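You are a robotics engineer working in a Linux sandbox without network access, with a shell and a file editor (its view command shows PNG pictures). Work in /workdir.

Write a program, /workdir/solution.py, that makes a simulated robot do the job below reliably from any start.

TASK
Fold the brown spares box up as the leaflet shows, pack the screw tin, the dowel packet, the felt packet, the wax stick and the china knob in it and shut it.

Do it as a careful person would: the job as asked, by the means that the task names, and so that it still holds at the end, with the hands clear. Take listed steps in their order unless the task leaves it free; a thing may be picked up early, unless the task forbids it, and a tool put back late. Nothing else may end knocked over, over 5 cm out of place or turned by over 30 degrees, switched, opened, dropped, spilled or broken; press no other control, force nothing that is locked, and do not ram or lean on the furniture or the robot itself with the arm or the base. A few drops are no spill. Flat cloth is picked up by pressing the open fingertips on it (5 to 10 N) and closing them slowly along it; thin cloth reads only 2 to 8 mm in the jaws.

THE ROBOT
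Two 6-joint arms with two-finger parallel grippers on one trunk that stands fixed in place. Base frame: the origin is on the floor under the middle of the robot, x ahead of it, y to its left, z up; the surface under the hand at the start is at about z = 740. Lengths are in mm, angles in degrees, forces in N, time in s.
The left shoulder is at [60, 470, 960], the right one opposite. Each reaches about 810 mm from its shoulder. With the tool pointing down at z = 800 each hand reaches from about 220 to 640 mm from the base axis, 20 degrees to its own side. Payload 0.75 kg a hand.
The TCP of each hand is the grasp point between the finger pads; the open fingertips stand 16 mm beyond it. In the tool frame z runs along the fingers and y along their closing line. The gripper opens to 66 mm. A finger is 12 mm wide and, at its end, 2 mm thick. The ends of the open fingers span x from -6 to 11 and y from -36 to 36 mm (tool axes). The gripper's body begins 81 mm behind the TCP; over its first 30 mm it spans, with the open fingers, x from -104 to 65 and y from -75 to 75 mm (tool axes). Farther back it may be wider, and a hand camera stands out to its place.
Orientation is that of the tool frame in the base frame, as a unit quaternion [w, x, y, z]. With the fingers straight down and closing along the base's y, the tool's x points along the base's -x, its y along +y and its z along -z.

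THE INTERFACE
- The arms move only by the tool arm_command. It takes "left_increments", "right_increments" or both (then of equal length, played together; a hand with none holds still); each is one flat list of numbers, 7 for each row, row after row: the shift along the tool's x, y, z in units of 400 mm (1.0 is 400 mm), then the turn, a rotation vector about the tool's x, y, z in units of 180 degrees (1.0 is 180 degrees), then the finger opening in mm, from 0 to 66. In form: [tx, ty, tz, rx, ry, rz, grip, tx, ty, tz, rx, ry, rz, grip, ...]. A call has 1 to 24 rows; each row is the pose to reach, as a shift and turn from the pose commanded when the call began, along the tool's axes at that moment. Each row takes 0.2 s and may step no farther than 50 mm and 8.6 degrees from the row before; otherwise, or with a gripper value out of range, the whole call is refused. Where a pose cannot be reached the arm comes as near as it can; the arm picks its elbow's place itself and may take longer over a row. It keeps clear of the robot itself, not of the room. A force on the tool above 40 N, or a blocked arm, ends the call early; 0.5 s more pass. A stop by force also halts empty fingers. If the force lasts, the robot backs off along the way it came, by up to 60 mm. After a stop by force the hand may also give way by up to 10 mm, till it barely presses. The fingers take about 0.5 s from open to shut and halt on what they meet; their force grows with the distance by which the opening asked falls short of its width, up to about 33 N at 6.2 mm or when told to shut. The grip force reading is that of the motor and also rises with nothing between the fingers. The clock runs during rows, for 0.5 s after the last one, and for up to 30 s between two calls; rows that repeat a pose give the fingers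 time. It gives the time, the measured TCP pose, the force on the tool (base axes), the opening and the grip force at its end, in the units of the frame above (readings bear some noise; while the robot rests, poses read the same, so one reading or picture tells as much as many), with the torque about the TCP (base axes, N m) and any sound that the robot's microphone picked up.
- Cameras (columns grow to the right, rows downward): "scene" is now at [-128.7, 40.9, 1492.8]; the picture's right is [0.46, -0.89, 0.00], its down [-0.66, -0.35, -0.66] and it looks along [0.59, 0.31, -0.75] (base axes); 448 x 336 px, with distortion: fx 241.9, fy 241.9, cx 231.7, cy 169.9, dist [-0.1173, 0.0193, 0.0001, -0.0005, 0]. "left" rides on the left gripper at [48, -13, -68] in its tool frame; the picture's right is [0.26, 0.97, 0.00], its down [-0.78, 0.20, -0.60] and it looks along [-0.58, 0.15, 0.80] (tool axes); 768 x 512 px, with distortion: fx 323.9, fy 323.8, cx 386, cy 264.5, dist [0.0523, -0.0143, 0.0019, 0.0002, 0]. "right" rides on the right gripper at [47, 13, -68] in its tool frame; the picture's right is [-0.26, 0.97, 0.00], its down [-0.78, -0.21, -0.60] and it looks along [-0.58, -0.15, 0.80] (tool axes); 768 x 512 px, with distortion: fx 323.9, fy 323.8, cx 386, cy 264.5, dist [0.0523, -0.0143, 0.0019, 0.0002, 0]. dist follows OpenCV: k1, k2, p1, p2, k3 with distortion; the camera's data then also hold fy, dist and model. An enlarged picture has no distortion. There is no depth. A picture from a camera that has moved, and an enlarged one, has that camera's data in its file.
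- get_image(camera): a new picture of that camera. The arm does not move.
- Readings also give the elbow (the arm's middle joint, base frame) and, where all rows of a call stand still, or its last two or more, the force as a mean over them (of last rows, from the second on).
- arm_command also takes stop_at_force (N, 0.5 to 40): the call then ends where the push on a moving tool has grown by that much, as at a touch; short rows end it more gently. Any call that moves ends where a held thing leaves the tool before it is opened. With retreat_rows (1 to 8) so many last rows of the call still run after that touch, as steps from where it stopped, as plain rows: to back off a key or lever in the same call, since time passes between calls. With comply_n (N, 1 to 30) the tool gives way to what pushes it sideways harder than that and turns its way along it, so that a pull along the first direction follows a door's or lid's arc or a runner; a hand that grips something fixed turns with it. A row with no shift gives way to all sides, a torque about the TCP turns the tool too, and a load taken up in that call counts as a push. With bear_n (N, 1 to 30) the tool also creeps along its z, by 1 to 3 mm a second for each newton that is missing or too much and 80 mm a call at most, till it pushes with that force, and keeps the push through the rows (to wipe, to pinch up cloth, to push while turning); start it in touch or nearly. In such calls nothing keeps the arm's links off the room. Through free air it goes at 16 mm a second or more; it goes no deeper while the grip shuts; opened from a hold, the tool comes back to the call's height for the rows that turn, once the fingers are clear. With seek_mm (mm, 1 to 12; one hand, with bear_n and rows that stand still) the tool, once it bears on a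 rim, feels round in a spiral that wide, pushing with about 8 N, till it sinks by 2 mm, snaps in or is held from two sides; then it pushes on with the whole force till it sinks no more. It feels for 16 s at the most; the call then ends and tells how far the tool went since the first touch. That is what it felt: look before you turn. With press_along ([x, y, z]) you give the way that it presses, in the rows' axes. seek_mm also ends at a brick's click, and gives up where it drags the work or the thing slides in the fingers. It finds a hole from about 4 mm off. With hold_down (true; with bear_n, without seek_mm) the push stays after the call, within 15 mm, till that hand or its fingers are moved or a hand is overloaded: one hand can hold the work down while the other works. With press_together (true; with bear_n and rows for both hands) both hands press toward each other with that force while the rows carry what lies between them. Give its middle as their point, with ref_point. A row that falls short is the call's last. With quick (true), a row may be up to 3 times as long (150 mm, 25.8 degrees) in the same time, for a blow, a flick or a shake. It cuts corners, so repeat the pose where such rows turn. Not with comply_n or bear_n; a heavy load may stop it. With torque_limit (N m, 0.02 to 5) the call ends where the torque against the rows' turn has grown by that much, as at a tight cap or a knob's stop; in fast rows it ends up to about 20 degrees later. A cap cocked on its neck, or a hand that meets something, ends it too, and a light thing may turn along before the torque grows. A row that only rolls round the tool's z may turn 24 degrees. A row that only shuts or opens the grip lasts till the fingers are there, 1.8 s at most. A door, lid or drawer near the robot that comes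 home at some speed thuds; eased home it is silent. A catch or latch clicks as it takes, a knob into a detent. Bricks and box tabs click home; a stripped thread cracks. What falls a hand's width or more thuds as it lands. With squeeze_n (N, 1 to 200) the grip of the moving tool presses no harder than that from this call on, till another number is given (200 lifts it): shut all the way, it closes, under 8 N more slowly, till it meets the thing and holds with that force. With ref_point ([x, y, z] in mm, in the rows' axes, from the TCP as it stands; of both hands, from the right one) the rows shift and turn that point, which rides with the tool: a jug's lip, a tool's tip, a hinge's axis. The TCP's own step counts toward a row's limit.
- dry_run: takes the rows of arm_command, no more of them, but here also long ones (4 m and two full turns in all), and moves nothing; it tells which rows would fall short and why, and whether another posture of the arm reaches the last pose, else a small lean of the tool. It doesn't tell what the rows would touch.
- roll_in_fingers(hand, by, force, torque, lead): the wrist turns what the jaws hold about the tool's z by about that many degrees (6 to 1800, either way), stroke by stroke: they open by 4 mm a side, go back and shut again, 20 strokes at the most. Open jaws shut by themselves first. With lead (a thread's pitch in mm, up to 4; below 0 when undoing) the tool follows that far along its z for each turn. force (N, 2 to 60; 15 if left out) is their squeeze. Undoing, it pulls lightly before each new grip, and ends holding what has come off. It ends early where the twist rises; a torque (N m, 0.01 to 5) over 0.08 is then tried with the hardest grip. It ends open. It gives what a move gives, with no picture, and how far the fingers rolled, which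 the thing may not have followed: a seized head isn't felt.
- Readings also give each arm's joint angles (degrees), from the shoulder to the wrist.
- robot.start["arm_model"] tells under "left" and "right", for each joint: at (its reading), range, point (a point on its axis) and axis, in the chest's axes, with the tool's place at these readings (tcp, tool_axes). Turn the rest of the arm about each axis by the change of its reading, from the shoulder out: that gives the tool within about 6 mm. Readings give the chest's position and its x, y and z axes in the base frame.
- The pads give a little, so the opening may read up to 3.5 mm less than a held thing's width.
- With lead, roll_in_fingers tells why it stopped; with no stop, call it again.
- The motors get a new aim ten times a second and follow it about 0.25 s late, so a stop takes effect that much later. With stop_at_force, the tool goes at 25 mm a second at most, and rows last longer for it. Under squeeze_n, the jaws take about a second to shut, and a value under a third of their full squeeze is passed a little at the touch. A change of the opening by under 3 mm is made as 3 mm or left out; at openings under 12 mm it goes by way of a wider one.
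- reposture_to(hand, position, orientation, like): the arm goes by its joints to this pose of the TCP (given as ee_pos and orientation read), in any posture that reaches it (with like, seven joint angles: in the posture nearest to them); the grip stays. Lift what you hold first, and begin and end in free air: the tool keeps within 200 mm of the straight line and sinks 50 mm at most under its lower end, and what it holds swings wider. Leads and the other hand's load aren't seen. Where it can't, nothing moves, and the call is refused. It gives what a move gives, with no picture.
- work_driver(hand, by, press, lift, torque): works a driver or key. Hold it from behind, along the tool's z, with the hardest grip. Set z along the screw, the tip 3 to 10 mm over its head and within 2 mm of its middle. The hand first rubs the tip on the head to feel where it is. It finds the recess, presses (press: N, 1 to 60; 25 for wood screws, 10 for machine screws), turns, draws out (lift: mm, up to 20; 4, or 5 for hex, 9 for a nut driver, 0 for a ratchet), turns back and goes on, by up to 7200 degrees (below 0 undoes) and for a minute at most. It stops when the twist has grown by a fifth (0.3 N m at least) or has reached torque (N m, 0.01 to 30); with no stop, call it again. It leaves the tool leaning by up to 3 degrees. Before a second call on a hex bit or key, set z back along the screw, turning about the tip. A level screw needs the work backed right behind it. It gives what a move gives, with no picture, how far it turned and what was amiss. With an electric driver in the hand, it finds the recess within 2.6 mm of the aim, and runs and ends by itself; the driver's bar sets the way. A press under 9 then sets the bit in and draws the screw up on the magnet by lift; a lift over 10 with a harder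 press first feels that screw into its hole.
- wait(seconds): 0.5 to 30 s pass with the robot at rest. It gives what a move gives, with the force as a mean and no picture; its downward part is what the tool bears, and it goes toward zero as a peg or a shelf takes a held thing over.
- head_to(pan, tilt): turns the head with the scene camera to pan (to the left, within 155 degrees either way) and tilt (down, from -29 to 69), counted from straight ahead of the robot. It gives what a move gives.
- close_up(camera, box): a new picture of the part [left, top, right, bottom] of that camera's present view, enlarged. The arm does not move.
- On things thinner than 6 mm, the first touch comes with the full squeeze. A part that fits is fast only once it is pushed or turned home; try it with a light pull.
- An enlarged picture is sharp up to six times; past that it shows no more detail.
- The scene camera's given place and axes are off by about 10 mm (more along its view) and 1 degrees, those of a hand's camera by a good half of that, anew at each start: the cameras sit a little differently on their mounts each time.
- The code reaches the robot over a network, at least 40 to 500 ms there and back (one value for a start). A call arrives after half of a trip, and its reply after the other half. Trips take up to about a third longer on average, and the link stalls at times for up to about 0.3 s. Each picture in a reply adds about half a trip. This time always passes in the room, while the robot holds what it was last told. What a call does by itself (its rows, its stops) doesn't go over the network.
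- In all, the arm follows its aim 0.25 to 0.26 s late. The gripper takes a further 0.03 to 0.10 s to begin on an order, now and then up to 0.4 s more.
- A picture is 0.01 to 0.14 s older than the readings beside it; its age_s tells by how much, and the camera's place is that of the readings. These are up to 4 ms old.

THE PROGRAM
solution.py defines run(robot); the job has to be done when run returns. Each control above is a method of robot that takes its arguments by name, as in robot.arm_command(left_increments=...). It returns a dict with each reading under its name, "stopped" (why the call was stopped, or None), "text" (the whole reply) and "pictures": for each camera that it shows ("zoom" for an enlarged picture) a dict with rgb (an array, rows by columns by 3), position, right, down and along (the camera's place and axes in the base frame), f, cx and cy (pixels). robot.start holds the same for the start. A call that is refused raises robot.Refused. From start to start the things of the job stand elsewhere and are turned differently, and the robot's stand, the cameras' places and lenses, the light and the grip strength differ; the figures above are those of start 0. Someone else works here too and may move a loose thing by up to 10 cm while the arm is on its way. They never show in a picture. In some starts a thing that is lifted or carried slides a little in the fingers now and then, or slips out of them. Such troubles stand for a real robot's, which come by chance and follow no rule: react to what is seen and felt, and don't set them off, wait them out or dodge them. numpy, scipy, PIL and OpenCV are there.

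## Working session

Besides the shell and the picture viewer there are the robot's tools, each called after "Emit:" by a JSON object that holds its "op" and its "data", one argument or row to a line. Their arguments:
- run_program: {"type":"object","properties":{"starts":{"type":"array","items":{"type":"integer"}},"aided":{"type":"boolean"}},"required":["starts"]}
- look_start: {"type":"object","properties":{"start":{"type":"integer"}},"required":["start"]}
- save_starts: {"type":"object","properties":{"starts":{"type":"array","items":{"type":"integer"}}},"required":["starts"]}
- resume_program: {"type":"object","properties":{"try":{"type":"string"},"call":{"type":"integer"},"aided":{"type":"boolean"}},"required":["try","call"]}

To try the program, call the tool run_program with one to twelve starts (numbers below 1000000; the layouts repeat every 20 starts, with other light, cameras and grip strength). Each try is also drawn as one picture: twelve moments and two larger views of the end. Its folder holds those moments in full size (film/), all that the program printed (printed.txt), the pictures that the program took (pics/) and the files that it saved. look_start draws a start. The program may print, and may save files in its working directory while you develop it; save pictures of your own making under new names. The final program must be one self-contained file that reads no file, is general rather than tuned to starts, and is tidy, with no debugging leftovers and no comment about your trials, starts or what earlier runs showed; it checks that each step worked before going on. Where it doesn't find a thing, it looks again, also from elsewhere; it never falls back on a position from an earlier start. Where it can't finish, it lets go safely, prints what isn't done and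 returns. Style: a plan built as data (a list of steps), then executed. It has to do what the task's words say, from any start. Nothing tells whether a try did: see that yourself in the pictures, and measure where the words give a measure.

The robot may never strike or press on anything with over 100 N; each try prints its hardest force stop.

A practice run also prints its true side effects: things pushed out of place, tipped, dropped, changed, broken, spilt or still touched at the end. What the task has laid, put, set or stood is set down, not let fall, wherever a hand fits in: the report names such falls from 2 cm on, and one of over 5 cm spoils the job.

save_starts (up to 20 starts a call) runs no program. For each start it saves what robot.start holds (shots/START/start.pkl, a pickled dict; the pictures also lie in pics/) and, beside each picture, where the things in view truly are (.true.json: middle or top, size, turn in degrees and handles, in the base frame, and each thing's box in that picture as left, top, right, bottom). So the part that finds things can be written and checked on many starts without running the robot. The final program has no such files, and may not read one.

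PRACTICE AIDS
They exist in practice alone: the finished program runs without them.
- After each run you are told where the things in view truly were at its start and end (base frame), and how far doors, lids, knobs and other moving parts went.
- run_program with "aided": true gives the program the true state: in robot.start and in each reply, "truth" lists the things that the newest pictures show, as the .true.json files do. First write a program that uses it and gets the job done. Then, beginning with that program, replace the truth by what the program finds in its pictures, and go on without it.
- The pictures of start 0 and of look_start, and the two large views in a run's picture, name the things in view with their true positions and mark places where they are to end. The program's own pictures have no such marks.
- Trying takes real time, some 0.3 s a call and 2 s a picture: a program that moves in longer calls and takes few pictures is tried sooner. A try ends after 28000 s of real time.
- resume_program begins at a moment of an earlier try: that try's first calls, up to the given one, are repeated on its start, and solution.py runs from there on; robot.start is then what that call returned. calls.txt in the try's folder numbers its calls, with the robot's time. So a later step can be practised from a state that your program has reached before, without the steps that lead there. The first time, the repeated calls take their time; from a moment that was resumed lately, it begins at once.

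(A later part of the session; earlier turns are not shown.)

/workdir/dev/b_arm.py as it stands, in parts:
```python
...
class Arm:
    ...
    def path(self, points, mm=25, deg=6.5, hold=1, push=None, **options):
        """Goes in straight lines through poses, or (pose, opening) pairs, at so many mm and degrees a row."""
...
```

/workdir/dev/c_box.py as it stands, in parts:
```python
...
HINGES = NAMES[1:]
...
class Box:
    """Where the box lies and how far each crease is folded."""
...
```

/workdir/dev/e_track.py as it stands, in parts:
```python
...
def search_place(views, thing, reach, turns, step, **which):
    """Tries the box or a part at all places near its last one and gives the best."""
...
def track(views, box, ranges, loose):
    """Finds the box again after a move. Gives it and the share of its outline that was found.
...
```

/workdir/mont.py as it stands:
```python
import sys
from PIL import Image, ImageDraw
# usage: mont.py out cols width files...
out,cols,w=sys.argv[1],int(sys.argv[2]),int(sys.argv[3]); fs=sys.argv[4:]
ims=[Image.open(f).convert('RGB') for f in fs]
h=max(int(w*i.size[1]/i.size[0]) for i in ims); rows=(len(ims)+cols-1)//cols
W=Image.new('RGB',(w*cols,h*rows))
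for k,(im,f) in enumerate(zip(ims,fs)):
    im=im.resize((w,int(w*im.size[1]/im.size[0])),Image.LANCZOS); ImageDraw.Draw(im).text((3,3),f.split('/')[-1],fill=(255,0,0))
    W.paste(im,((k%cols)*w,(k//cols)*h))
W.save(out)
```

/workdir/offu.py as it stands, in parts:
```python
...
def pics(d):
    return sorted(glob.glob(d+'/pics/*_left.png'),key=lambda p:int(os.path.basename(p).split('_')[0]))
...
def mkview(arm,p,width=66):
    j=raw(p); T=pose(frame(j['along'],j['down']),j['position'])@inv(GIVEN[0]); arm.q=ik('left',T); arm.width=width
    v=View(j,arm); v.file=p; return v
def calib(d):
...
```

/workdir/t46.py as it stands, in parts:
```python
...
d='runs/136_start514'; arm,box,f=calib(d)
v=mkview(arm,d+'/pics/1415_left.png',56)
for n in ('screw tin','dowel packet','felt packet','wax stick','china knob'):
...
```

```bash
cd /workdir && cat dev/f_fold.py; sed -n 95,134p dev/a_base.py; tail -60 runs/139_start606/calls.txt | cut -c1-160
```

```text
# ---------------------------------------------------------------- folding

class Crease:
    """The upright plane across a crease that lies on the table: s runs outward from the crease, z up.

    The hand closes in that plane, turned either way round (1 or -1) and tilted out of it by some degrees.
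    """

    def __init__(self, box, name, turn, tilt):
        _, point, way, outline = PANELS[name]
        self.box, self.name, self.turn, self.tilt = box, name, turn, tilt
        self.length = {'wall top': 60.2, 'front wall': 56.4 + ROLL * cs(box['wall top'])[0]}.get(
            name, ((np.array(outline) - point) @ way).max())
        self.deepest = 45 if name == 'wall top' else self.length + 3
        self.out = box.pose[:3, :3] @ (*way, 0)
        self.origin = apply(box.pose, (point[0], 222 if 'wing' in name else point[1], 5 * abs(cs(tilt)[1])))
        if name in ('wall top', 'front wall', 'lid flap'):
            self.origin += 10 * turn * np.cross(Z, self.out)

    def tool(self, lean, opening, tip, finger):
        """The pose with the inner (-1) or outer (1) fingertip at tip, the hand leaning inward."""
        c, s = cs(lean)
        return at(frame(s * self.out - c * Z, self.out * self.turn) @ ry(self.tilt), TIP + Y * finger * self.turn * opening / 2,
                  self.origin + self.out * tip[0] + Z * tip[1])

    def read(self, arm, finger):
        p = apply(arm.now, TIP + Y * finger * self.turn * arm.width / 2) - self.origin
        return np.array([p @ self.out, p[2]])

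    def edge(self, angle, side=1.5):
        """The flap's far edge, so much to the outer side of the card's middle."""
        return self.length * heading(angle) + side * heading(angle - 90)


def touch(arm, crease, lean, tip, finger):
    """Sets one fingertip down lightly and tells the height at which it is read there."""
    arm.path([crease.tool(lean, OPEN, (tip[0], tip[1] + 5), finger)], hold=0)
    arm.path([crease.tool(lean, OPEN, (tip[0], tip[1] - 1), finger)], mm=2, push=-Z * 6, hold=2)
    return crease.read(arm, finger)[1]


def lift(arm, c, by=42, press=16):
    """Starts a flat flap: one finger pins the card behind the crease, the other takes the flap up by its edge."""
    n = c.length
    arm.travel(c.tool(2, OPEN, (n + 5 - OPEN, 70), -1))
    on_card = touch(arm, c, 2, (n + 1 - OPEN, 1.4), -1)
    arm.path([c.tool(2, OPEN, (n + 1 - OPEN, 7), -1)], hold=0)
    on_table = touch(arm, c, -6, (n + 7, -1.4), 1)
    level = -math.degrees(math.asin(np.clip((on_card - on_table) / OPEN, -.1, .15)))
    arm.path([c.tool(-6, OPEN, (n + 7, on_table + .4), 1)])
    arm.path([c.tool(-6, OPEN, (n - 5, on_table + .4), 1)], mm=2)
    edge = c.read(arm, 1)[0]
    note(arm, '.e%.0f' % (edge - n))
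    pin = np.array([edge - OPEN, on_card])
    arm.path([c.tool(lean, OPEN, (edge, on_table), 1) for lean in (-6, level - .4)], deg=2, push=-Z * 8)
    arm.path([(c.tool(level - .4, OPEN - 1, pin, -1), OPEN - 6)], hold=4, squeeze_n=7, push=-Z * 14)
    inside = arm.width + 1 - n
    note(arm, '.closed in%s out%s' % (c.read(arm, -1), c.read(arm, 1) - [n, 0]))

    def leaning(lean, up=0.0, opening=None):
        ca, sa = cs(lean - level)
        span = inside * ca + math.sqrt(max(0, n * n - (inside * sa) ** 2))
        return c.tool(lean, opening or span, pin + [0, up], -1), opening or span - 6
    arm.path([leaning(level + a) for a in (1, 2, 3.5)], hold=0, push=-Z * press, squeeze_n=7)
    note(arm, '.leant in%s out%s' % (c.read(arm, -1), c.read(arm, 1) - [n, 0]))
    arm.bear([leaning(a) for a in range(3, by + 1, 3)], press)
    arm.wait(2)
    note(arm, 'L')
    arm.path([arm.aim], hold=0, push=-Z * 8)
    arm.path([leaning(by * (1 - .7 * f), 8 * f, OPEN) for f in np.linspace(.1, 1, 6)], hold=0, squeeze_n=FULL_GRIP)
    arm.path([c.tool(0, OPEN, pin + [0, 65], -1)])


def squeeze_plan(c, start, pin, top, most=44):
    """Rows of (flap angle, lean, opening) while the outer finger folds the flap toward the pinning one."""
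    height, rows = (c.edge(start) - pin)[1], []
    for angle in np.arange(start, max(start, top) + .1):
        v = c.edge(angle) - pin
        lean = bearing(v) - math.degrees(math.asin(min(1, height / np.linalg.norm(v))))
        if rows and angle > 70 + rows[-1][1]:
            lean = rows[-1][1] + .6
        if rows and lean > most and angle < most + 48:
            break
        lean = min(lean, most)
        across, flare = heading(lean), .098 * (v @ heading(lean + 90))
        if angle < 95 + lean:
            opening = v @ across - flare
        else:
            opening = (c.edge(angle, 0) - pin) @ heading(angle - 90) / (across @ heading(angle - 90))
        if rows and angle > 100 and (c.edge(angle, -1.5) - pin) @ across < -flare - 1:
            break
        rows.append((angle, lean, opening))
    kept = rows[:1]
    for row in rows[1:]:
        if abs(row[1] - kept[-1][1]) >= 4 or abs(row[2] - kept[-1][2]) >= 3.2:
            kept.append(row)
    return np.array(kept + rows[-1:])


def squeeze(arm, c, start, top):
    """Folds a raised flap on, as far as top where the fingers allow it."""
    edge = c.edge(start)
    inside = OPEN + .098 * edge[1] - edge[0]
    shift = 3 if inside < c.deepest else 0
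    pin = np.array([-min(inside - 1, c.deepest), 1.5])
    plan = squeeze_plan(c, start, pin, top if pin[0] < -28 else min(top, 122))
    pin[0] -= shift
    over = edge[0] + 7 - OPEN
    arm.travel(c.tool(-1, OPEN, (over, max(70, edge[1] + 12)), -1))
    arm.path([c.tool(-1, OPEN, (over, max(5, edge[1] - 8)), -1)], mm=15, hold=0)
    arm.path([c.tool(-1, OPEN, pin + [0, 3.5], -1)], mm=4)
    arm.path([c.tool(0, OPEN, pin, -1)], mm=2)
    arm.path([c.tool(0, OPEN, pin, -1)], push=-Z * 16)
    try:
        for part, grip in ((plan[plan[:, 0] < 100], 9), (plan[plan[:, 0] >= 100], 20)):
            arm.bear([(c.tool(lean, w - 2, pin, -1), max(0, w - 3)) for _, lean, w in part], 20, squeeze_n=grip)
        arm.wait(2)
        note(arm, 'sq%.0f' % plan[-1][0])
    finally:
        release_flap(arm, c, pin)


def release_flap(arm, c, pin):
    """Opens the hand and sets it upright while one finger still pins the card, which would else hang in the fingers.

    The fingers answer sooner than the arm does, so the press is eased before they open.
    """
    for press in np.array([8, 4, 0]) + min(0, arm.extra_press):
        with contextlib.suppress(Trouble):
            arm.path([arm.aim], hold=0, push=-Z * press)
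            lean, w = bearing([-arm.aim[2, 2], arm.aim[:3, 2] @ c.out]), min(OPEN, arm.width + 2)
            arm.path([(c.tool(lean * (1 - .75 * f), w + (OPEN - w) * f, pin, -1), w + (OPEN - w) * f)
                      for f in np.linspace(0, 1, 10) ** 1.3], hold=0, push=-Z * press, squeeze_n=FULL_GRIP)
            return arm.path([c.tool(lean * .2, OPEN, pin + [0, 15], -1), c.tool(0, OPEN, (max(-40, pin[0]), 70), -1)])
    raise Trouble(f'the {c.name} does not come free')


def ear_plan(box, name, top):
    """Rows of (pose, opening, ear angle) while one finger pins the base and the other sweeps the ear round."""
    side, (_, v0), (_, sv), outline = PANELS[name]
    su, start = np.sign(outline[0][0]), box[name] + np.clip(-box[name], 0, 10)
    turn, to_side = -su * sv, inv(box.panels()[side])

    def polar(radius, angle):
        return np.array([su * (HALF_U - radius * cs(angle)[1]), v0 + sv * radius * cs(angle)[0], 1.5])
    room = min(1, (64.5 - 53 * max(0, cs(box[side])[0])) / 70)
    pinned_at = min(start + min(50, math.degrees(math.asin(room))), 105)
    pin, rows = polar(70, pinned_at), []
    for angle in np.arange(start - 40, 170, 2.0):
        across = polar(np.interp(angle - pinned_at, (10, 50), (46, 44)), angle) - pin
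        opening = np.linalg.norm(across)
        if opening > OPEN and angle > pinned_at:
            break
        if opening > OPEN + 1.5:
            continue
        opening, (c, s) = min(opening, OPEN), cs(2)
        R = frame(s * unit(across) - c * Z, across * turn) @ ry(np.interp(angle, (52, 80), (14, 0)))
        T = box.pose @ at(R, (-1.7, -turn * opening / 2, 16), pin)
        F = apply(to_side @ T, np.concatenate([finger_corners(opening, turn, d)[4:] for d in range(2, 66, 3)]))
        radius = np.hypot(F[:, 2], F[:, 1] - v0)
        pushed = np.degrees(np.arctan2(F[:, 2], sv * (F[:, 1] - v0)) + 1.4 / radius)
        rows.append((T, opening, np.where(in_polygon(outline, np.column_stack([F[:, 0], v0 + sv * radius])), pushed, -99).max()))
        if rows[-1][2] >= top:
            break
    return turn, rows


def sweep_ear(arm, box, name, top, press=22):
    """Folds an ear of a standing side inward, as far as top where the arm allows it."""
    turn, plan = ear_plan(box, name, top)
    plan = list(itertools.takewhile(lambda row: arm.room(row[0]) > 5, plan))
    if not plan:
        raise Trouble(f'the {name} is out of reach')
    kept = plan[:1]
    for row in plan[1:]:
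        if abs(row[1] - kept[-1][1]) >= 3.1 or gap(row[0], kept[-1][0])[1] > 5:
            kept.append(row)
    kept.append(plan[-1])
    T, opening, _ = plan[0]
    aside = T[:3, 1] * turn * [1, 1, 0] * (10 + .9 * np.clip(-box[name], 0, 10))
    arm.travel(moved(T, Z * 70 + aside), opening)
    arm.path([moved(T, Z * 32 + aside), moved(T, Z * 8)], mm=10, hold=0, squeeze_n=FULL_GRIP)
    arm.path([T], mm=3)
    arm.path([T], push=-Z * press)
    arm.bear([row[:2] for row in kept], press)
    arm.wait(2)
    note(arm, 'ear%.0f' % plan[-1][2])
    arm.path([row[:2] for row in kept[::-1] if row[2] > .6 * plan[-1][2] - 15] or [arm.aim], push=-Z * 8, hold=0)
    arm.rise(75)


def roll_over(arm, c, spot=42, drag=10):
    """Draws the front wall upright by the inner wall, turns that down behind the ears and pinches its tabs home."""
    wall = c.box['front wall']
    roof = wall + c.box['wall top'] + c.box['inner wall']

    def on_roof(f):
        slope = roof + (180 - roof) * f
        return WALL * heading(wall + (90 - wall) * f) + spot * heading(slope) + 1.4 * heading(slope - 90) - [drag * f, 0]

    def drawing(f):
        opening = np.interp(f, (.5, .8, 1), (OPEN, 61, 53))
        return c.tool(-22, opening, on_roof(f), -1), opening
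    arm.travel(c.tool(-22, OPEN, on_roof(0) + [10, 20], -1))
    arm.path([c.tool(-22, OPEN, on_roof(0) + [2, 3], -1)], mm=5, squeeze_n=FULL_GRIP)
    arm.path([drawing(f) for f in np.linspace(0, 1, 9)], mm=5, deg=3, hold=2)
    note(arm, '.roof')
    c = copy.copy(c)
    c.origin = c.origin - 14 * c.out
    turn_down(arm, c)
    pinch_tabs(arm, c)


def turn_down(arm, c, radius=40):
    """Turns the inner wall down with one finger, while the other backs the front wall.

    The wall drags the ears in and sticks on top of them, so the finger eases off now and then and lets them spring back.
    """
    def turned(a):
        tip = np.array([-ROLL, WALL]) + radius * heading(180 + a) + 1.4 * heading(90 + a)
        span = np.array([2.2, min(36, tip[1])]) - tip
        return c.tool(bearing(span), np.linalg.norm(span), tip, -1), np.linalg.norm(span)
    arm.path([turned(13)], mm=4, deg=3, hold=0, push=-Z * 5)
    note(arm, '.down')
    arm.path([turned(0)], mm=4, deg=3, hold=0)
    note(arm, '.down^')
    reached = 2
    for _ in range(12):
        arm.path([turned(reached + 18)], mm=4, deg=3, hold=0, push=-Z * 5)
        reached = math.degrees(math.asin(min(1, (WALL + 1.4 - c.read(arm, -1)[1]) / radius)))
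        note(arm, '.down%d' % reached)
        if reached > 42:
            break
        if np.linalg.norm(arm.force) > 16:
            arm.path([turned(reached - 3)], mm=4, deg=3, hold=0)
    arm.path([turned(55), turned(65)], mm=5, deg=3, hold=0)


def pinch_walls(arm, c, height):
    """Pinches the two front walls together.

    The tabs dig into the base on their way. Rocking the hand lifts the inner wall and walks them on.
    """
    spot, opening = (2, height), min(25, arm.width + 6)
    arm.path([(c.tool(0, opening, (2, c.read(arm, 1)[1]), 1), opening)], mm=5, hold=2, squeeze_n=FULL_GRIP)
    arm.path([c.tool(0, opening, spot, 1)], mm=5, hold=0)
    arm.path([(c.tool(0, opening - 7, spot, 1), 0)], mm=5, hold=5)
    for _ in range(12):
        if arm.width < 10:
            break
        arm.path([c.tool(lean, arm.width, spot, 1) for lean in (-10, 4, 0)], deg=3, hold=3)
    note(arm, 'pinch%d' % _)


def pinch_tabs(arm, c):
    """Brings the tabs over their slots by a pinch at the foot, and draws them down with a light pinch from higher up."""
    pinch_walls(arm, c, 5)
    pinch_walls(arm, c, 13)
    arm.path([arm.aim], hold=3, squeeze_n=6)
    arm.path([moved(arm.aim, -7 * Z)], mm=2, hold=3, push=-Z * 8)
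    note(arm, 'drawn')
    arm.path([(arm.aim, 40)], hold=2, squeeze_n=FULL_GRIP)
    note(arm, 'open')
    arm.rise(90)


def pinch_again(arm, c):
    """Comes down over a front wall whose inner wall is turned down already, and pinches the two."""
    clear = WALL * cs(c.box['front wall'])[0] + 12
    arm.travel(c.tool(0, OPEN, (clear, 85), 1))
    arm.path([c.tool(0, OPEN, (clear, 13), 1)], mm=10, hold=0)
    pinch_tabs(arm, c)


def press_roll(arm, c):
    """Presses on top of the double wall, so that its tabs drop all the way into their slots."""
    spot = np.array([-ROLL + 1.5, WALL + CARD])
    arm.travel(c.tool(0, 0, spot + [0, 25], 1), 0)
    arm.path([c.tool(0, 0, spot + [0, 2], 1)], mm=6, hold=0, squeeze_n=FULL_GRIP)
    arm.path([c.tool(0, 0, spot - [0, 1], 1)], mm=2, push=-Z * 14, hold=4)
    note(arm, 'press')
    arm.rise(40)


def take_wall(arm, c, height=25):
    """Pinches a standing wall, leaving it at its slant. Gives the hand's pose in the box's frame."""
    slant = np.clip(c.box[c.name], 70, 90)
    middle = (-ROLL / 2 if c.name == 'front wall' else 0) + height * cs(slant)[0]
    over = middle + 15 * cs(c.box[c.name])[0]
    arm.travel(c.tool(0, 0, (over, 75), 1), 40)
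    arm.path([c.tool(0, 0, (over, 35), 1), c.tool(slant - 90, 0, (middle, height), 1)], mm=12, hold=0)
    arm.close(arm.aim, 12)
    if arm.width > 14:
        raise Trouble(f'the {c.name} is not between the fingers')
    return inv(c.box.pose) @ arm.aim


def release_wall(arm):
    arm.path([(arm.aim, 36)], hold=2, squeeze_n=FULL_GRIP)
    arm.rise(60)


def slide(arm, c, goal):
    """Slides the box over the table by one of its walls."""
    hold = take_wall(arm, c)
    arm.path([goal.pose @ hold], mm=15, deg=3)
    release_wall(arm)


def tip_up(arm, c):
    """Creases the back wall, which lies on the table, by tipping the box over it and back.

    The box levers the fingers apart, so they take the front wall at its foot.
    Where the box is pressed too hard on the table, the move goes on a little higher.
    """
    hold = take_wall(arm, c, 8)
    arm.path([(arm.aim, 0)], squeeze_n=FULL_GRIP)
    hinge, angles = np.array([0, HALF_V, 0]), range(0, 91, 5)
    for sink in (3, -1, -4, -7):
        way = [c.box.pose @ at(rx(-a), hinge, hinge - Z * np.clip(sink, -.15 * a, .15 * a)) @ hold for a in angles]
        with contextlib.suppress(Trouble):
            arm.path(way[min(nearest(way, arm.aim) + 1, len(way) - 1):], hold=0)
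            break
    note(arm, 'tipped%d' % sink)
    arm.path(way[nearest(way, arm.aim)::-1])
    release_wall(arm)


def on_lid(wall, lid, radius=LID):
    """A point on the lid's outer face, in the plane across the back wall's crease."""
    return WALL * heading(wall) + radius * heading(wall + lid) + CARD / 2 * heading(wall + lid - 90)


def shut_lid(arm, c):
    """Raises the lid with one finger, and with the other bends its flap and leads it in behind the front wall.

    From the upright on, the second finger bears down on the flap: the box would slide away otherwise.
    """
    def pushing(lean, wall, lid, radius):
        return c.tool(lean, OPEN, on_lid(wall, lid, radius), 1), OPEN

    def pinching(wall, lid, flap, radius=132, down=33):
        back, normal = on_lid(wall, lid, radius), wall + lid - 90
        corner = on_lid(wall, lid) - CARD / 2 * (heading(normal) - heading(normal + flap))
        span = back - corner - down * heading(wall + lid + flap)
        opening = min(OPEN, np.linalg.norm(span))
        return c.tool(bearing(span), opening, back, 1), opening

    wall, lid, flap = (c.box[name] for name in ('back wall', 'lid', 'lid flap'))
    end, bent = on_lid(wall, lid), lid + 12
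    upright = max(wall, 92 - bent)
    arm.travel(c.tool(-15, OPEN, end + [30, 60], 1), height=TABLE + 260)
    arm.path([c.tool(-20, OPEN, end + [5, -22], 1)], squeeze_n=FULL_GRIP)
    stages = [
        [c.tool(-20, OPEN, on_lid(a, lid + 6) - [8, 18], 1) for a in np.linspace(wall, max(wall, 48 - lid), 3)],
        [pushing(lean, max(wall, upright - short), bent, 138) for lean, short in ((-22, 22), (-34, 11), (-44, 0))],
        [pinching(upright, bent, flap - 16, 139, 38), pinching(upright, bent, flap, 139, 35)],
        [pinching(upright, bent + 4, 90, 138)],
        [pinching(upright + (90 - upright) * f ** 3, bent + 4 + (57 - bent) * f, 95, 138 - 6 * f) for f in np.linspace(.2, 1, 5)],
        [pinching(90, *row) for row in ((63, 103), (64.5, 110), (66, 117), (66, 117))],
        [pinching(90, a, 117) for a in (69, 72, 76)],
        [pushing(15, 90, 77, 132)] * 2 + [pushing(8, 90, a, 132) for a in (83, 91, 91, 91)],
    ]
    for points in stages:
        arm.path(points, mm=10, deg=4, hold=0)
        note(arm, '.stage')
    arm.path([moved(arm.aim, Z * 100)], mm=8)


def press_lid(arm, c):
    """Presses a lid home whose flap is behind the front wall already."""
    arm.travel(c.tool(8, OPEN, on_lid(90, min(c.box['lid'], 88) - 10, 132), 1))
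    arm.path([c.tool(8, OPEN, on_lid(90, 91, 132), 1)], mm=8, hold=3)
    arm.rise(60)
def at(R, point, target):
    """The pose with the axes R that brings one of its points to the target."""
    return pose(R, np.asarray(target, float) - R @ np.asarray(point, float))


def moved(T, shift):
    return pose(T[:3, :3], T[:3, 3] + shift)


def nudge(x):
    return pose(from_rotvec(x[:3]), x[3:6])


def blend(A, B, s):
    turn = rotvec(A[:3, :3].T @ B[:3, :3])
    return pose(A[:3, :3] @ from_rotvec(s * turn), A[:3, 3] + s * (B[:3, 3] - A[:3, 3]))


def gap(A, B):
    """Distance and angle between two poses."""
    return np.linalg.norm(A[:3, 3] - B[:3, 3]), np.linalg.norm(rotvec(A[:3, :3].T @ B[:3, :3]))


def nearest(poses, T):
    """The number of the pose that is turned most nearly as T is."""
    return int(np.argmin([gap(other, T)[1] for other in poses]))


def yaw_of(T):
    return bearing(T[:2, 0])


def in_polygon(polygon, P):
    a = np.asarray(polygon, float)
    b = np.roll(a, -1, 0)
    x, y = P[:, :1], P[:, 1:2]
    left = x < a[:, 0] + (y - a[:, 1]) * (b[:, 0] - a[:, 0]) / (b[:, 1] - a[:, 1] + 1e-9)
    return (((a[:, 1] > y) != (b[:, 1] > y)) & left).sum(1) % 2 == 1


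1349 2456.2 s get_image
1350 2462.0 s reposture_to
1351 2463.8 s arm_command
1352 2466.2 s arm_command
1353 2470.0 s arm_command
1354 2471.4 s wait
1355 2472.7 s arm_command
1356 2474.0 s arm_command
1357 2475.7 s arm_command
1358 2477.3 s arm_command
1359 2478.8 s arm_command
1360 2482.1 s reposture_to
1361 2483.5 s wait
1362 2483.9 s get_image
1363 2486.3 s reposture_to
1364 2487.7 s wait
1365 2488.1 s get_image
1366 2491.4 s reposture_to
1367 2492.8 s wait
1368 2493.1 s get_image
1369 2499.0 s reposture_to
1370 2501.0 s arm_command
1371 2503.3 s arm_command
1372 2507.4 s arm_command
1373 2508.8 s wait
1374 2510.1 s arm_command
1375 2511.4 s arm_command
1376 2513.1 s arm_command
1377 2514.6 s arm_command
1378 2516.1 s arm_command
1379 2519.5 s reposture_to
1380 2520.8 s wait
1381 2521.2 s get_image
1382 2523.6 s reposture_to
1383 2524.9 s wait
1384 2525.5 s get_image
1385 2528.6 s reposture_to
1386 2530.0 s wait
1387 2530.3 s get_image
1388 2536.2 s reposture_to
1389 2538.2 s arm_command
1390 2540.4 s arm_command
1391 2544.4 s arm_command
1392 2545.8 s wait
1393 2547.1 s arm_command
1394 2548.4 s arm_command
1395 2550.0 s arm_command
1396 2551.5 s arm_command
1397 2553.0 s arm_command
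1398 2556.5 s reposture_to
1399 2557.9 s wait
1400 2558.3 s get_image
1401 2560.6 s reposture_to
1402 2562.0 s wait
1403 2562.4 s get_image
1404 2565.6 s reposture_to
1405 2567.1 s wait
1406 2567.4 s get_image
1407 2573.0 s arm_command
1408 2575.9 s reposture_to
```

```bash
cd /workdir && grep -n -i "stop\|force\|limit" runs/139_start614/calls.txt | cut -c1-220 | head -30; echo; grep -n -i "stop\|force\|limit" runs/139_start602/calls.txt | cut -c1-220| head; head -5 runs/139_start614/calls.txt; ls runs/139_start614 runs/139_start614/film; ls -v runs/139_start614/pics | grep png | sed 's/_left.png//' | tr '\n' ' '
```

```text
1 2.2 s reposture_to
2 4.7 s reposture_to
3 5.7 s arm_command
4 6.7 s wait
5 6.8 s get_image
runs/139_start614:
calls.txt
film
film.png
pics
printed.txt
solution.py

runs/139_start614/film:
00_0s.png
01_70s.png
02_124s.png
03_253s.png
04_393s.png
05_669s.png
06_827s.png
07_1132s.png
08_1395s.png
09_1906s.png
10_2227s.png
11_2529s.png
000 000_right.png 000_scene.png 006 009 013 018 021 026 030 033 037 040 045 050 053 057 090 095 099 102 134 138 141 145 168 173 176 179 204 207 211 214 227 230 234 258 262 266 269 282 285 288 316 320 323 326 346 350 353 356 376 379 382 385 406 409 413 416 428 431 435 458 462 465 468 491 495 498 501 524 527 530 534 556 560 563 566 592 596 599 602 622 626 629 632 650 655 658 661 680 684 688 691 703 706 709 731 735 738 741 762 765 768 771 796 801 804 807 826 829 832 835 854 857 860 863 875 878 881 903 906 909 912 933 936 939 942 958 961 964 967 983 986 989 992 1008 1012 1015 1018 1046 1049 1052 1070 1073 1076 1102 1106 1109 1112 1130 1135 1138 1141 1160 1164 1167 1170 1182 1185 1188 1215 1219 1222 1225 1245 1248 1251 1254 1274 1277 1280 1283 1309 1312 1315 1318 1338 1341 1344 1347 1368 1372 1375 1378 1391 1394 1397 1412 1415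 1418 1427 1430 1433 1437 1452 1455 1459 1471 1474 1478 1492 1495 1499 1514 1517 1529 1532 1535 1539 1552 1555 1558 1561 1564 1576 1579 1582 1585 1589 1592 1609 1612 1615 1630 1633 1636 1648 1651 1655 1669 1672 1675 1687 1690 1693 1708 1711 1714 1727 1730 1733 1747 1750 1753 
```

View /workdir/runs/139_start614/film.png

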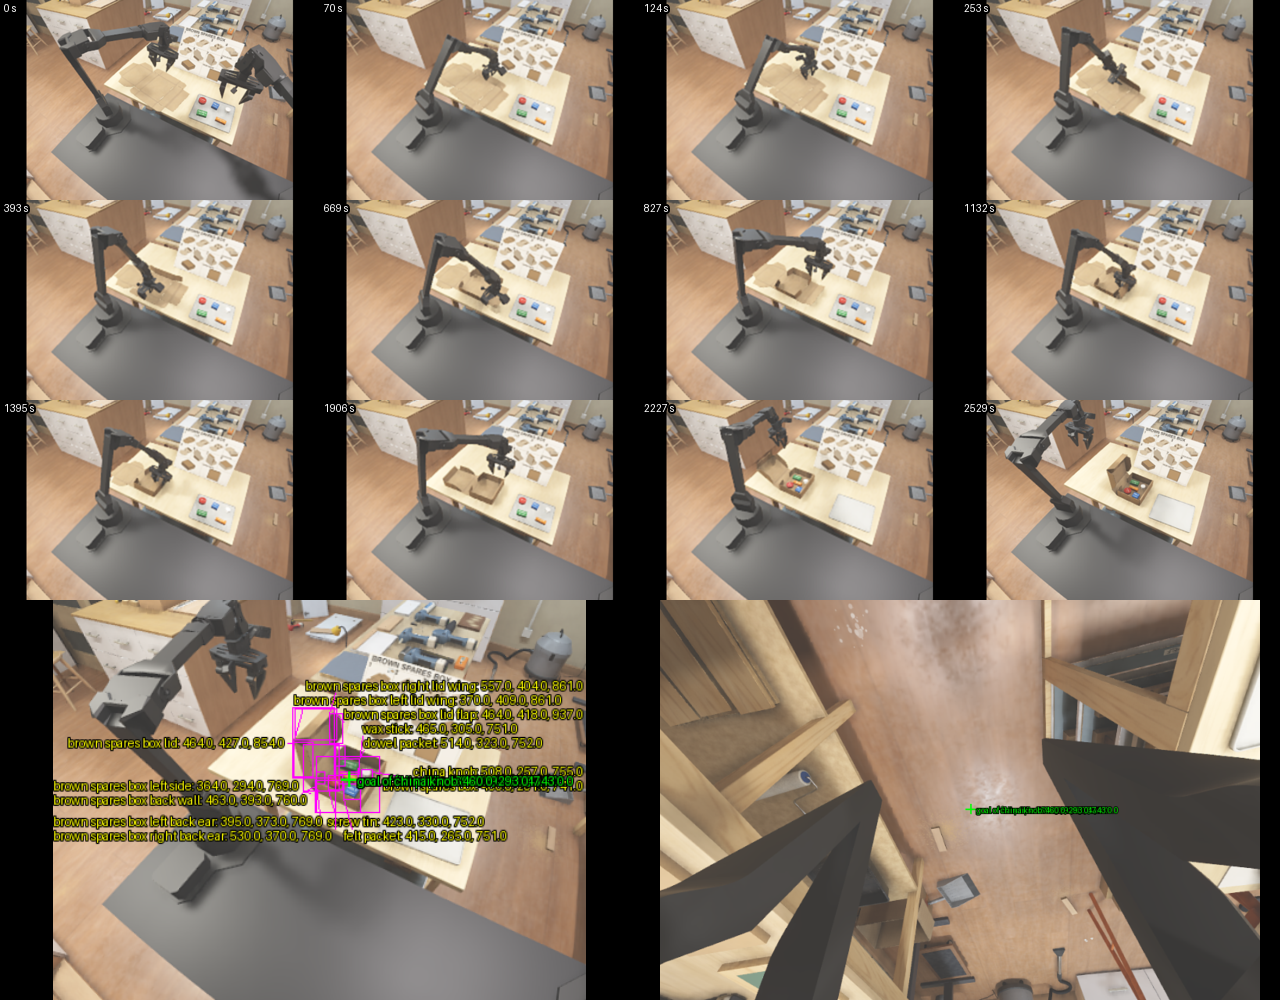

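```bash
cd /workdir && cat > t47.py <<'E'
import glob,os,re,sys
for d in sorted(glob.glob('runs/139_start*'))+sorted(glob.glob('runs/136_start*')):
    L=[l.split() for l in open(d+'/calls.txt')]; L=[(int(l[0]),float(l[1]),l[3]) for l in L if len(l)>=4 and l[0].isdigit()]
    # groups of moves between pictures
    out=[];cur=[];t=0
    for n,tt,k in L:
        if k=='get_image':
            if len(cur)>3: out.append(cur)
            cur=[]
        else: cur.append((n,k[0],tt-t))
        t=tt
    for g in out:
        long=[x for x in g if x[1]=='a' and x[2]>4.3]
        s=''.join(x[1] for x in g)
        if g[0][0]>1000 and re.match(r'^a?ra{2,4}w+a{4,7}rw$',s) and len(long)>=1 and sum(x[2] for x in g if x[1]=='a')>18: print(d[5:],g[0][0],' '.join('%s%.1f'%(x[1],x[2]) for x in g))
E
python3 t47.py; cd runs/139_start614; python3 ../../mont.py ../../v/m.png 4 384 $(for n in 1412 1415 1418 1669 1672 1675 1687 1690 1693 1708 1711 1714; do echo pics/${n}_left.png; done); sed -n 1590,1640p calls.txt | tr '\n' ';'
```

```text
139_start602 1446 r3.1 a1.7 a2.0 a3.3 w1.1 a1.0 a5.0 a1.8 a5.5 a1.4 a1.4 a1.2 r1.4 w1.2
139_start605 1344 r3.1 a1.7 a2.2 a3.7 w1.2 a1.1 a5.4 a5.5 a0.9 a1.6 a1.4 a1.3 r1.4 w1.2
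139_start610 1217 r3.3 a1.8 a2.1 a3.6 w1.3 a1.2 a5.2 a5.6 a1.5 a1.5 a1.3 r1.5 w1.3
139_start613 1331 r3.5 a1.7 a2.4 a3.1 w1.2 a1.1 a5.4 a5.6 a0.9 a1.5 a1.3 a1.4 r1.4 w1.2
139_start614 1328 r2.9 a1.6 a1.9 a3.2 w1.0 a1.0 a5.0 a0.9 a5.4 a1.4 a1.1 a1.2 r1.3 w1.0
139_start619 1201 r3.5 a1.8 a2.3 a3.4 w1.4 a1.2 a5.3 a5.6 a1.7 a1.4 a1.5 r1.5 w1.3
136_start500 1143 r3.2 a1.8 a2.2 a3.5 w1.3 a1.2 a5.2 a5.6 a1.6 a1.4 a1.4 r1.5 w1.3
136_start501 1479 r3.0 a1.7 a2.1 a3.3 w1.2 a1.1 a5.1 a5.6 a1.4 a1.3 a1.4 r1.4 w1.2
136_start503 1213 r3.2 a1.7 a2.2 a3.0 w1.3 a1.3 a5.3 a5.7 a1.6 a1.4 a1.4 r1.6 w1.2
136_start504 1255 r3.2 a1.8 a2.2 a3.8 w1.3 a1.2 a5.2 a5.6 a1.6 a1.4 a1.4 r1.5 w1.3
136_start508 1187 r4.3 a1.7 a2.2 a4.1 w1.1 a3.8 a1.4 a5.2 a1.3 r4.4 w1.1
136_start508 1946 r2.8 a1.6 a2.1 a3.6 w1.1 a1.0 a5.0 a5.3 a1.4 a1.2 a1.2 r1.3 w1.1
136_start509 1282 r3.0 a1.7 a2.1 a3.8 w1.2 a1.2 a5.1 a5.5 a1.6 a1.2 a1.3 r1.4 w1.1
136_start511 1254 r3.4 a1.9 a2.3 a4.0 w1.4 a1.2 a5.3 a5.7 a1.7 a1.4 a1.5 r1.5 w1.4
136_start514 1239 r3.2 a1.9 a2.2 a3.4 w1.3 a1.2 a5.3 a5.6 a1.6 a1.4 a1.4 r1.6 w1.3
136_start516 1364 r3.1 a1.8 a2.2 a3.4 w1.3 a1.3 a5.4 a5.6 a1.0 a1.6 a1.3 a1.4 r1.5 w1.3
136_start518 1370 r3.2 a1.9 a2.2 a4.1 w1.3 a1.3 a5.3 a5.7 a1.7 a1.4 a1.5 r1.5 w1.3
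136_start519 1229 r3.1 a1.8 a2.1 a3.0 w1.1 a1.2 a5.6 a5.7 a1.5 a1.3 a1.3 r1.5 w1.2
1590 2367.4 s arm_command;1591 2368.8 s arm_command;1592 2372.2 s arm_command;1593 2374.0 s reposture_to;1594 2375.1 s wait;1595 2375.1 s get_image;1596 2376.9 s reposture_to;1597 2377.9 s wait;1598 2378.0 s get_image;1599 2380.7 s reposture_to;1600 2381.8 s wait;1601 2381.8 s get_image;1602 2390.5 s reposture_to;1603 2392.1 s arm_command;1604 2393.7 s arm_command;1605 2396.8 s arm_command;1606 2397.9 s wait;1607 2400.4 s arm_command;1608 2402.0 s arm_command;1609 2403.2 s arm_command;1610 2404.3 s arm_command;1611 2405.6 s reposture_to;1612 2406.7 s wait;1613 2406.7 s get_image;1614 2408.5 s reposture_to;1615 2409.6 s wait;1616 2409.6 s get_image;1617 2412.4 s reposture_to;1618 2413.5 s wait;1619 2413.6 s get_image;1620 2416.3 s arm_command;1621 2418.7 s reposture_to;1622 2420.2 s arm_command;1623 2421.8 s arm_command;1624 2423.8 s arm_command;1625 2425.2 s arm_command;1626 2427.2 s arm_command;1627 2432.0 s arm_command;1628 2433.7 s arm_command;1629 2435.5 s arm_command;1630 2436.9 s arm_command;1631 2440.3 s arm_command;1632 2442.1 s reposture_to;1633 2443.2 s wait;1634 2443.2 s get_image;1635 2445.0 s reposture_to;1636 2446.1 s wait;1637 2446.1 s get_image;1638 2448.9 s reposture_to;1639 2449.9 s wait;1640 2450.0 s get_image;
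```

View /workdir/v/m.png

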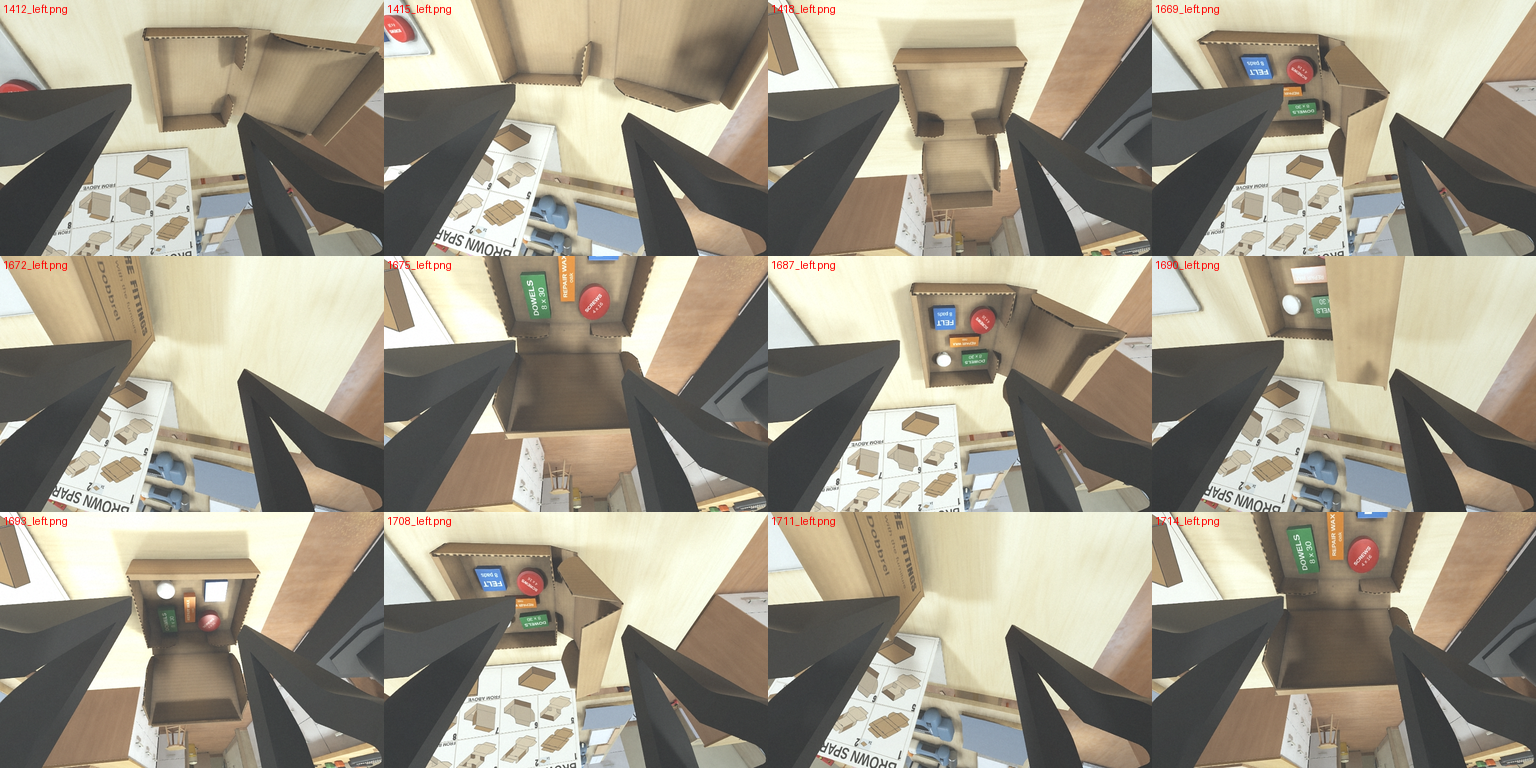

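```bash
cd /workdir && grep -h -A1 "^15@" runs/1[0-3]*/printed.txt | grep "^15@" | cut -c1-330 | tail -32; cat runs/137*/printed.txt runs/138*/printed.txt | cut -c1-1500
cat > t48.py <<'E'
from offu import *
import sys,re
R={'139_start602':1446,'139_start605':1344,'139_start610':1217,'139_start613':1331,'139_start614':1328,'139_start619':1201,'136_start500':1143,'136_start501':1479,'136_start503':1213,'136_start504':1255,'136_start508':1946,'136_start509':1282,'136_start511':1254,'136_start516':1364,'136_start518':1370,'136_start519':1229}
A={'front wall':90,'wall top':90,'inner wall':90,'left side':90,'right side':90,'left front ear':90,'right front ear':90,'left back ear':80,'right back ear':80,'lid flap':70,'left lid wing':90,'right lid wing':90}
for r,n in list(R.items())[int(sys.argv[1])::2]:
    d='runs/'+r; arm,box,f=calib(d); P=pics(d)
    k=sum(1 for l in open(d+'/calls.txt') if 'get_image' in l and int(l.split()[0])<n)+1
    views=[mkview(arm,p) for p in P[k:k+3]]
    b=search_place(views,Box(430,box.y+20,0,dict(dict.fromkeys(HINGES,0.0),**A,**{'back wall':35,'lid':8})),70,[0],5)
    b,q=track(views,b,{'back wall':(0,70),'lid':(-3,24)},{'back wall','lid','left back ear','right back ear'})
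    print(r,os.path.basename(P[k]),'x%.0f y%.0f bw %.1f lid %.1f q%.2f'%(b.x,b.y,b['back wall'],b['lid'],q),flush=True)
E
export OMP_NUM_THREADS=1; (timeout 100 python3 t48.py 0 > /tmp/a0 2>&1 &  timeout 100 python3 t48.py 1 > /tmp/a1 2>&1; wait); cat /tmp/a0 /tmp/a1 | sort
```

```text
15@1395 >| [t0 m12].t15 w9 F3 y435 (ls=90 rs=90 lfe=90 rfe=90 lbe=79 rbe=81 fw=90 wt=95 iw=86 llw=88 rlw=88 lf=69) .t30 w9 F3 y453 () .t45 w9 F10 y477 () .t60 w10 F20 y504 (wt=89 iw=92) .t75 w9 F5 y524 (lbe=88 bw=65) .t90 w9 F7 y553 (bw=84) >bw=28 ld=4| press 
15@1309 >llw=89| .t15 w3 F8 y429 (ls=90 rs=90 lfe=90 rfe=90 lbe=87 rbe=82 fw=97 wt=95 iw=85 bw=9 llw=89 rlw=89 lf=70) .t30 w3 F12 y433 (fw=105 bw=23) .t45 w3 F11 y435 (bw=28) >bw=6 ld=-0 B-7-2-4| [t0 m12].t15 w9 F3 y431 (lbe=83 fw=90 bw=6) .t30 w9 F2 y449 () .t45 w9 F3 y474 () .t60 w9 F3 y502 (lbe=87 rbe=86) .t75 w9 F4 y521 (bw=
15@1433 >lf=78| .t15 w9 F4 y375 (ls=91 rs=91 lfe=90 rfe=90 lbe=84 rbe=84 fw=90 wt=95 iw=86 llw=92 rlw=92 lf=72) .t30 w9 F4 y393 () .t45 w9 F2 y417 () .t60 w9 F4 y447 (lbe=87 rbe=86) .t75 w9 F4 y464 (bw=64) .t90 w9 F7 y493 (bw=84) >bw=25 ld=2 lf=73| press 
15@1362 >| [t0 m12].t15 w8 F3 y435 (ls=90 rs=90 lfe=90 rfe=90 lbe=79 rbe=80 fw=90 wt=95 iw=86 llw=88 rlw=88 lf=68) .t30 w9 F1 y454 () .t45 w9 F7 y477 () .t60 w11 F19 y506 (wt=90 iw=90) .t75 w9 F5 y527 (lbe=88 bw=62) .t90 w9 F6 y555 (bw=84) >rbe=82 bw=28 ld=5| press 
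15@1395 >lf=77| .t15 w2 F9 y443 (ls=90 rs=90 lfe=90 rfe=90 lbe=89 rbe=80 fw=99 wt=95 iw=84 bw=13 llw=88 rlw=90 lf=70) .t30 w3 F13 y447 (fw=105 wt=90 iw=89 bw=24) .t45 w2 F11 y451 (rbe=84 fw=109 bw=33) >lbe=84 bw=8 ld=-0 lf=69 B-6+1-4| [t0 m9].t15 w9 F3 y444 (lbe=83 rbe=81 fw=90 bw=8) .t30 w9 F1 y461 () .t45 w9 F2 y487 () .t60 w9
15@1540 >lf=90 ERR lf:90/70| .t15 w9 F4 y374 (ls=90 rs=90 lfe=90 rfe=90 lbe=81 rbe=80 fw=90 wt=95 iw=86 llw=89 rlw=90 lf=70) .t30 w9 F3 y392 () .t45 w9 F8 y416 () .t60 w9 F4 y447 (lbe=86 rbe=86 wt=91 iw=90) .t75 w9 F5 y465 (bw=65) .t90 w9 F6 y493 (lbe=89 bw=85) >rbe=85 bw=29 ld=1 lf=71| press 
15@1322 >| .t15 w2 F10 y442 (ls=91 rs=90 lfe=90 rfe=90 lbe=88 rbe=80 fw=99 wt=95 iw=85 bw=12 llw=88 rlw=92 lf=69) .t30 w3 F19 y445 (fw=105 wt=92 bw=23) .t45 w3 F16 y448 (rbe=84 fw=109 iw=90 bw=32) >lbe=84 bw=7 ld=2 lf=76| [t0 m10].t15 w9 F3 y448 (lbe=84 rbe=81 fw=90 bw=8) .t30 w9 F2 y467 () .t45 w9 F3 y492 () .t60 w9 F3 y521 (lb
15@1492 >| .t15 w9 F4 y394 (ls=90 rs=90 lfe=90 rfe=90 lbe=82 rbe=81 fw=90 wt=95 iw=86 llw=90 rlw=92 lf=67) .t30 w9 F4 y412 () .t45 w9 F6 y437 () .t60 w9 F4 y466 (lbe=86 rbe=86) .t75 w9 F5 y484 (bw=64) .t90 w9 F7 y513 (lbe=89 bw=84) >bw=27 ld=2| press 
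15@1313 >lf=88 ERR lf:88/70| >rbe=83 bw=28 ld=4 llw=93 lf=71| press 
15@1479 >lf=76| >bw=28 ld=3 lf=71| press 
15@1559 >| [t0 m14]>rbe=83 bw=27 ld=4| press 
15@1346 >lf=78| >bw=30 ld=5 llw=92 lf=69 ERR ld:5/10| press 
15@1549 >| >bw=28 ld=6| press 
15@1433 >| [t0 m14]>bw=28 ld=6| press 
15@1374 >lf=76| [t0 m13]>bw=29 ld=5 lf=71 ERR ld:5/9| press 
15@1294 >lbe=77| STOP [('work', 1554), ('tip_up', 1294)] extra0 [1.9 0.1 7. ] [ 3.8  1.6 -2. ] tipped-1 w8 F6 y542 (lbe=89 wt=82 iw=98 bw=77) >bw=27 ld=5 ERR bw:27/23 ld:5/12| press 

15@1294 >lbe=77| STOP [('work', 1554), ('tip_up', 1294)] extra0 [1.9 0.1 7. ] [ 3.8  1.6 -2. ] tipped-1 w8 F6 y542 (lbe=89 wt=82 iw=98 bw=77) >bw=27 ld=5 ERR bw:27/23 ld:5/12| press 
16@1336 sc1.0 do1.0 fe1.0 wa1.0 ch1.0 tr1.0 
17@1349 rim2.6 sc1.0 do1.0 fe1.0 wa1.0 ch1.0 tr1.0 sc1.0 held48 sc1.0 
18@1394 do1.0 held33 do1.0 
19@1417 fe1.0 held39 fe1.0 
20@1440 wa1.0 held22 wa1.0 
21@1463 ch1.0 held29 ch1.0 
22@1486 >bw=22 ld=9| 
23@1498 rim2.6 tr1.0 
24@1519 >lbe=83| .stage w66 F5 y418 (lbe=82 wt=91 iw=89 bw=26 ld=29) .stage w66 F1 y418 (lbe=88 rbe=88 bw=67 ld=24) .stage w44 F4 y418 () .stage w38 F4 y418 (ld=30 lf=86) .stage w38 F4 y418 (bw=88 ld=63 lf=93) .stage w33 F5 y422 (bw=85 ld=72 lf=101) .stage w33 F4 y424 (ld=80) .stage w66 F4 y416 (ld=93 lf=87) >bw=88 ld=90 ERR lf:71/87| 
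25@1557 
26@1558
136_start500 1227_left.png x452 y406 bw 23.8 lid 8.3 q0.77
136_start501 1567_left.png x458 y425 bw 25.4 lid 7.1 q0.79
136_start503 1299_left.png x453 y422 bw 25.0 lid 9.4 q0.76
136_start504 1341_left.png x452 y404 bw 24.5 lid 6.5 q0.73
136_start508 2036_left.png x405 y426 bw 26.4 lid 5.3 q0.78
136_start509 1367_left.png x396 y422 bw 24.4 lid 9.2 q0.78
136_start511 1340_left.png x451 y418 bw 23.2 lid 11.3 q0.80
136_start516 1452_left.png x446 y371 bw 24.2 lid 6.6 q0.79
136_start518 1458_left.png x459 y398 bw 25.8 lid 6.5 q0.77
136_start519 1314_left.png x456 y417 bw 26.6 lid 8.1 q0.74
139_start602 1532_left.png x445 y413 bw 29.6 lid 12.9 q0.84
139_start605 1431_left.png x456 y371 bw 25.7 lid 9.3 q0.78
139_start610 1302_left.png x459 y432 bw 23.8 lid 9.6 q0.77
139_start613 1418_left.png x436 y377 bw 24.6 lid 7.6 q0.75
139_start614 1412_left.png x446 y432 bw 22.4 lid 11.5 q0.82
139_start619 1287_left.png x451 y417 bw 23.7 lid 6.3 q0.81
cat: 'runs/137*/printed.txt': No such file or directory
```

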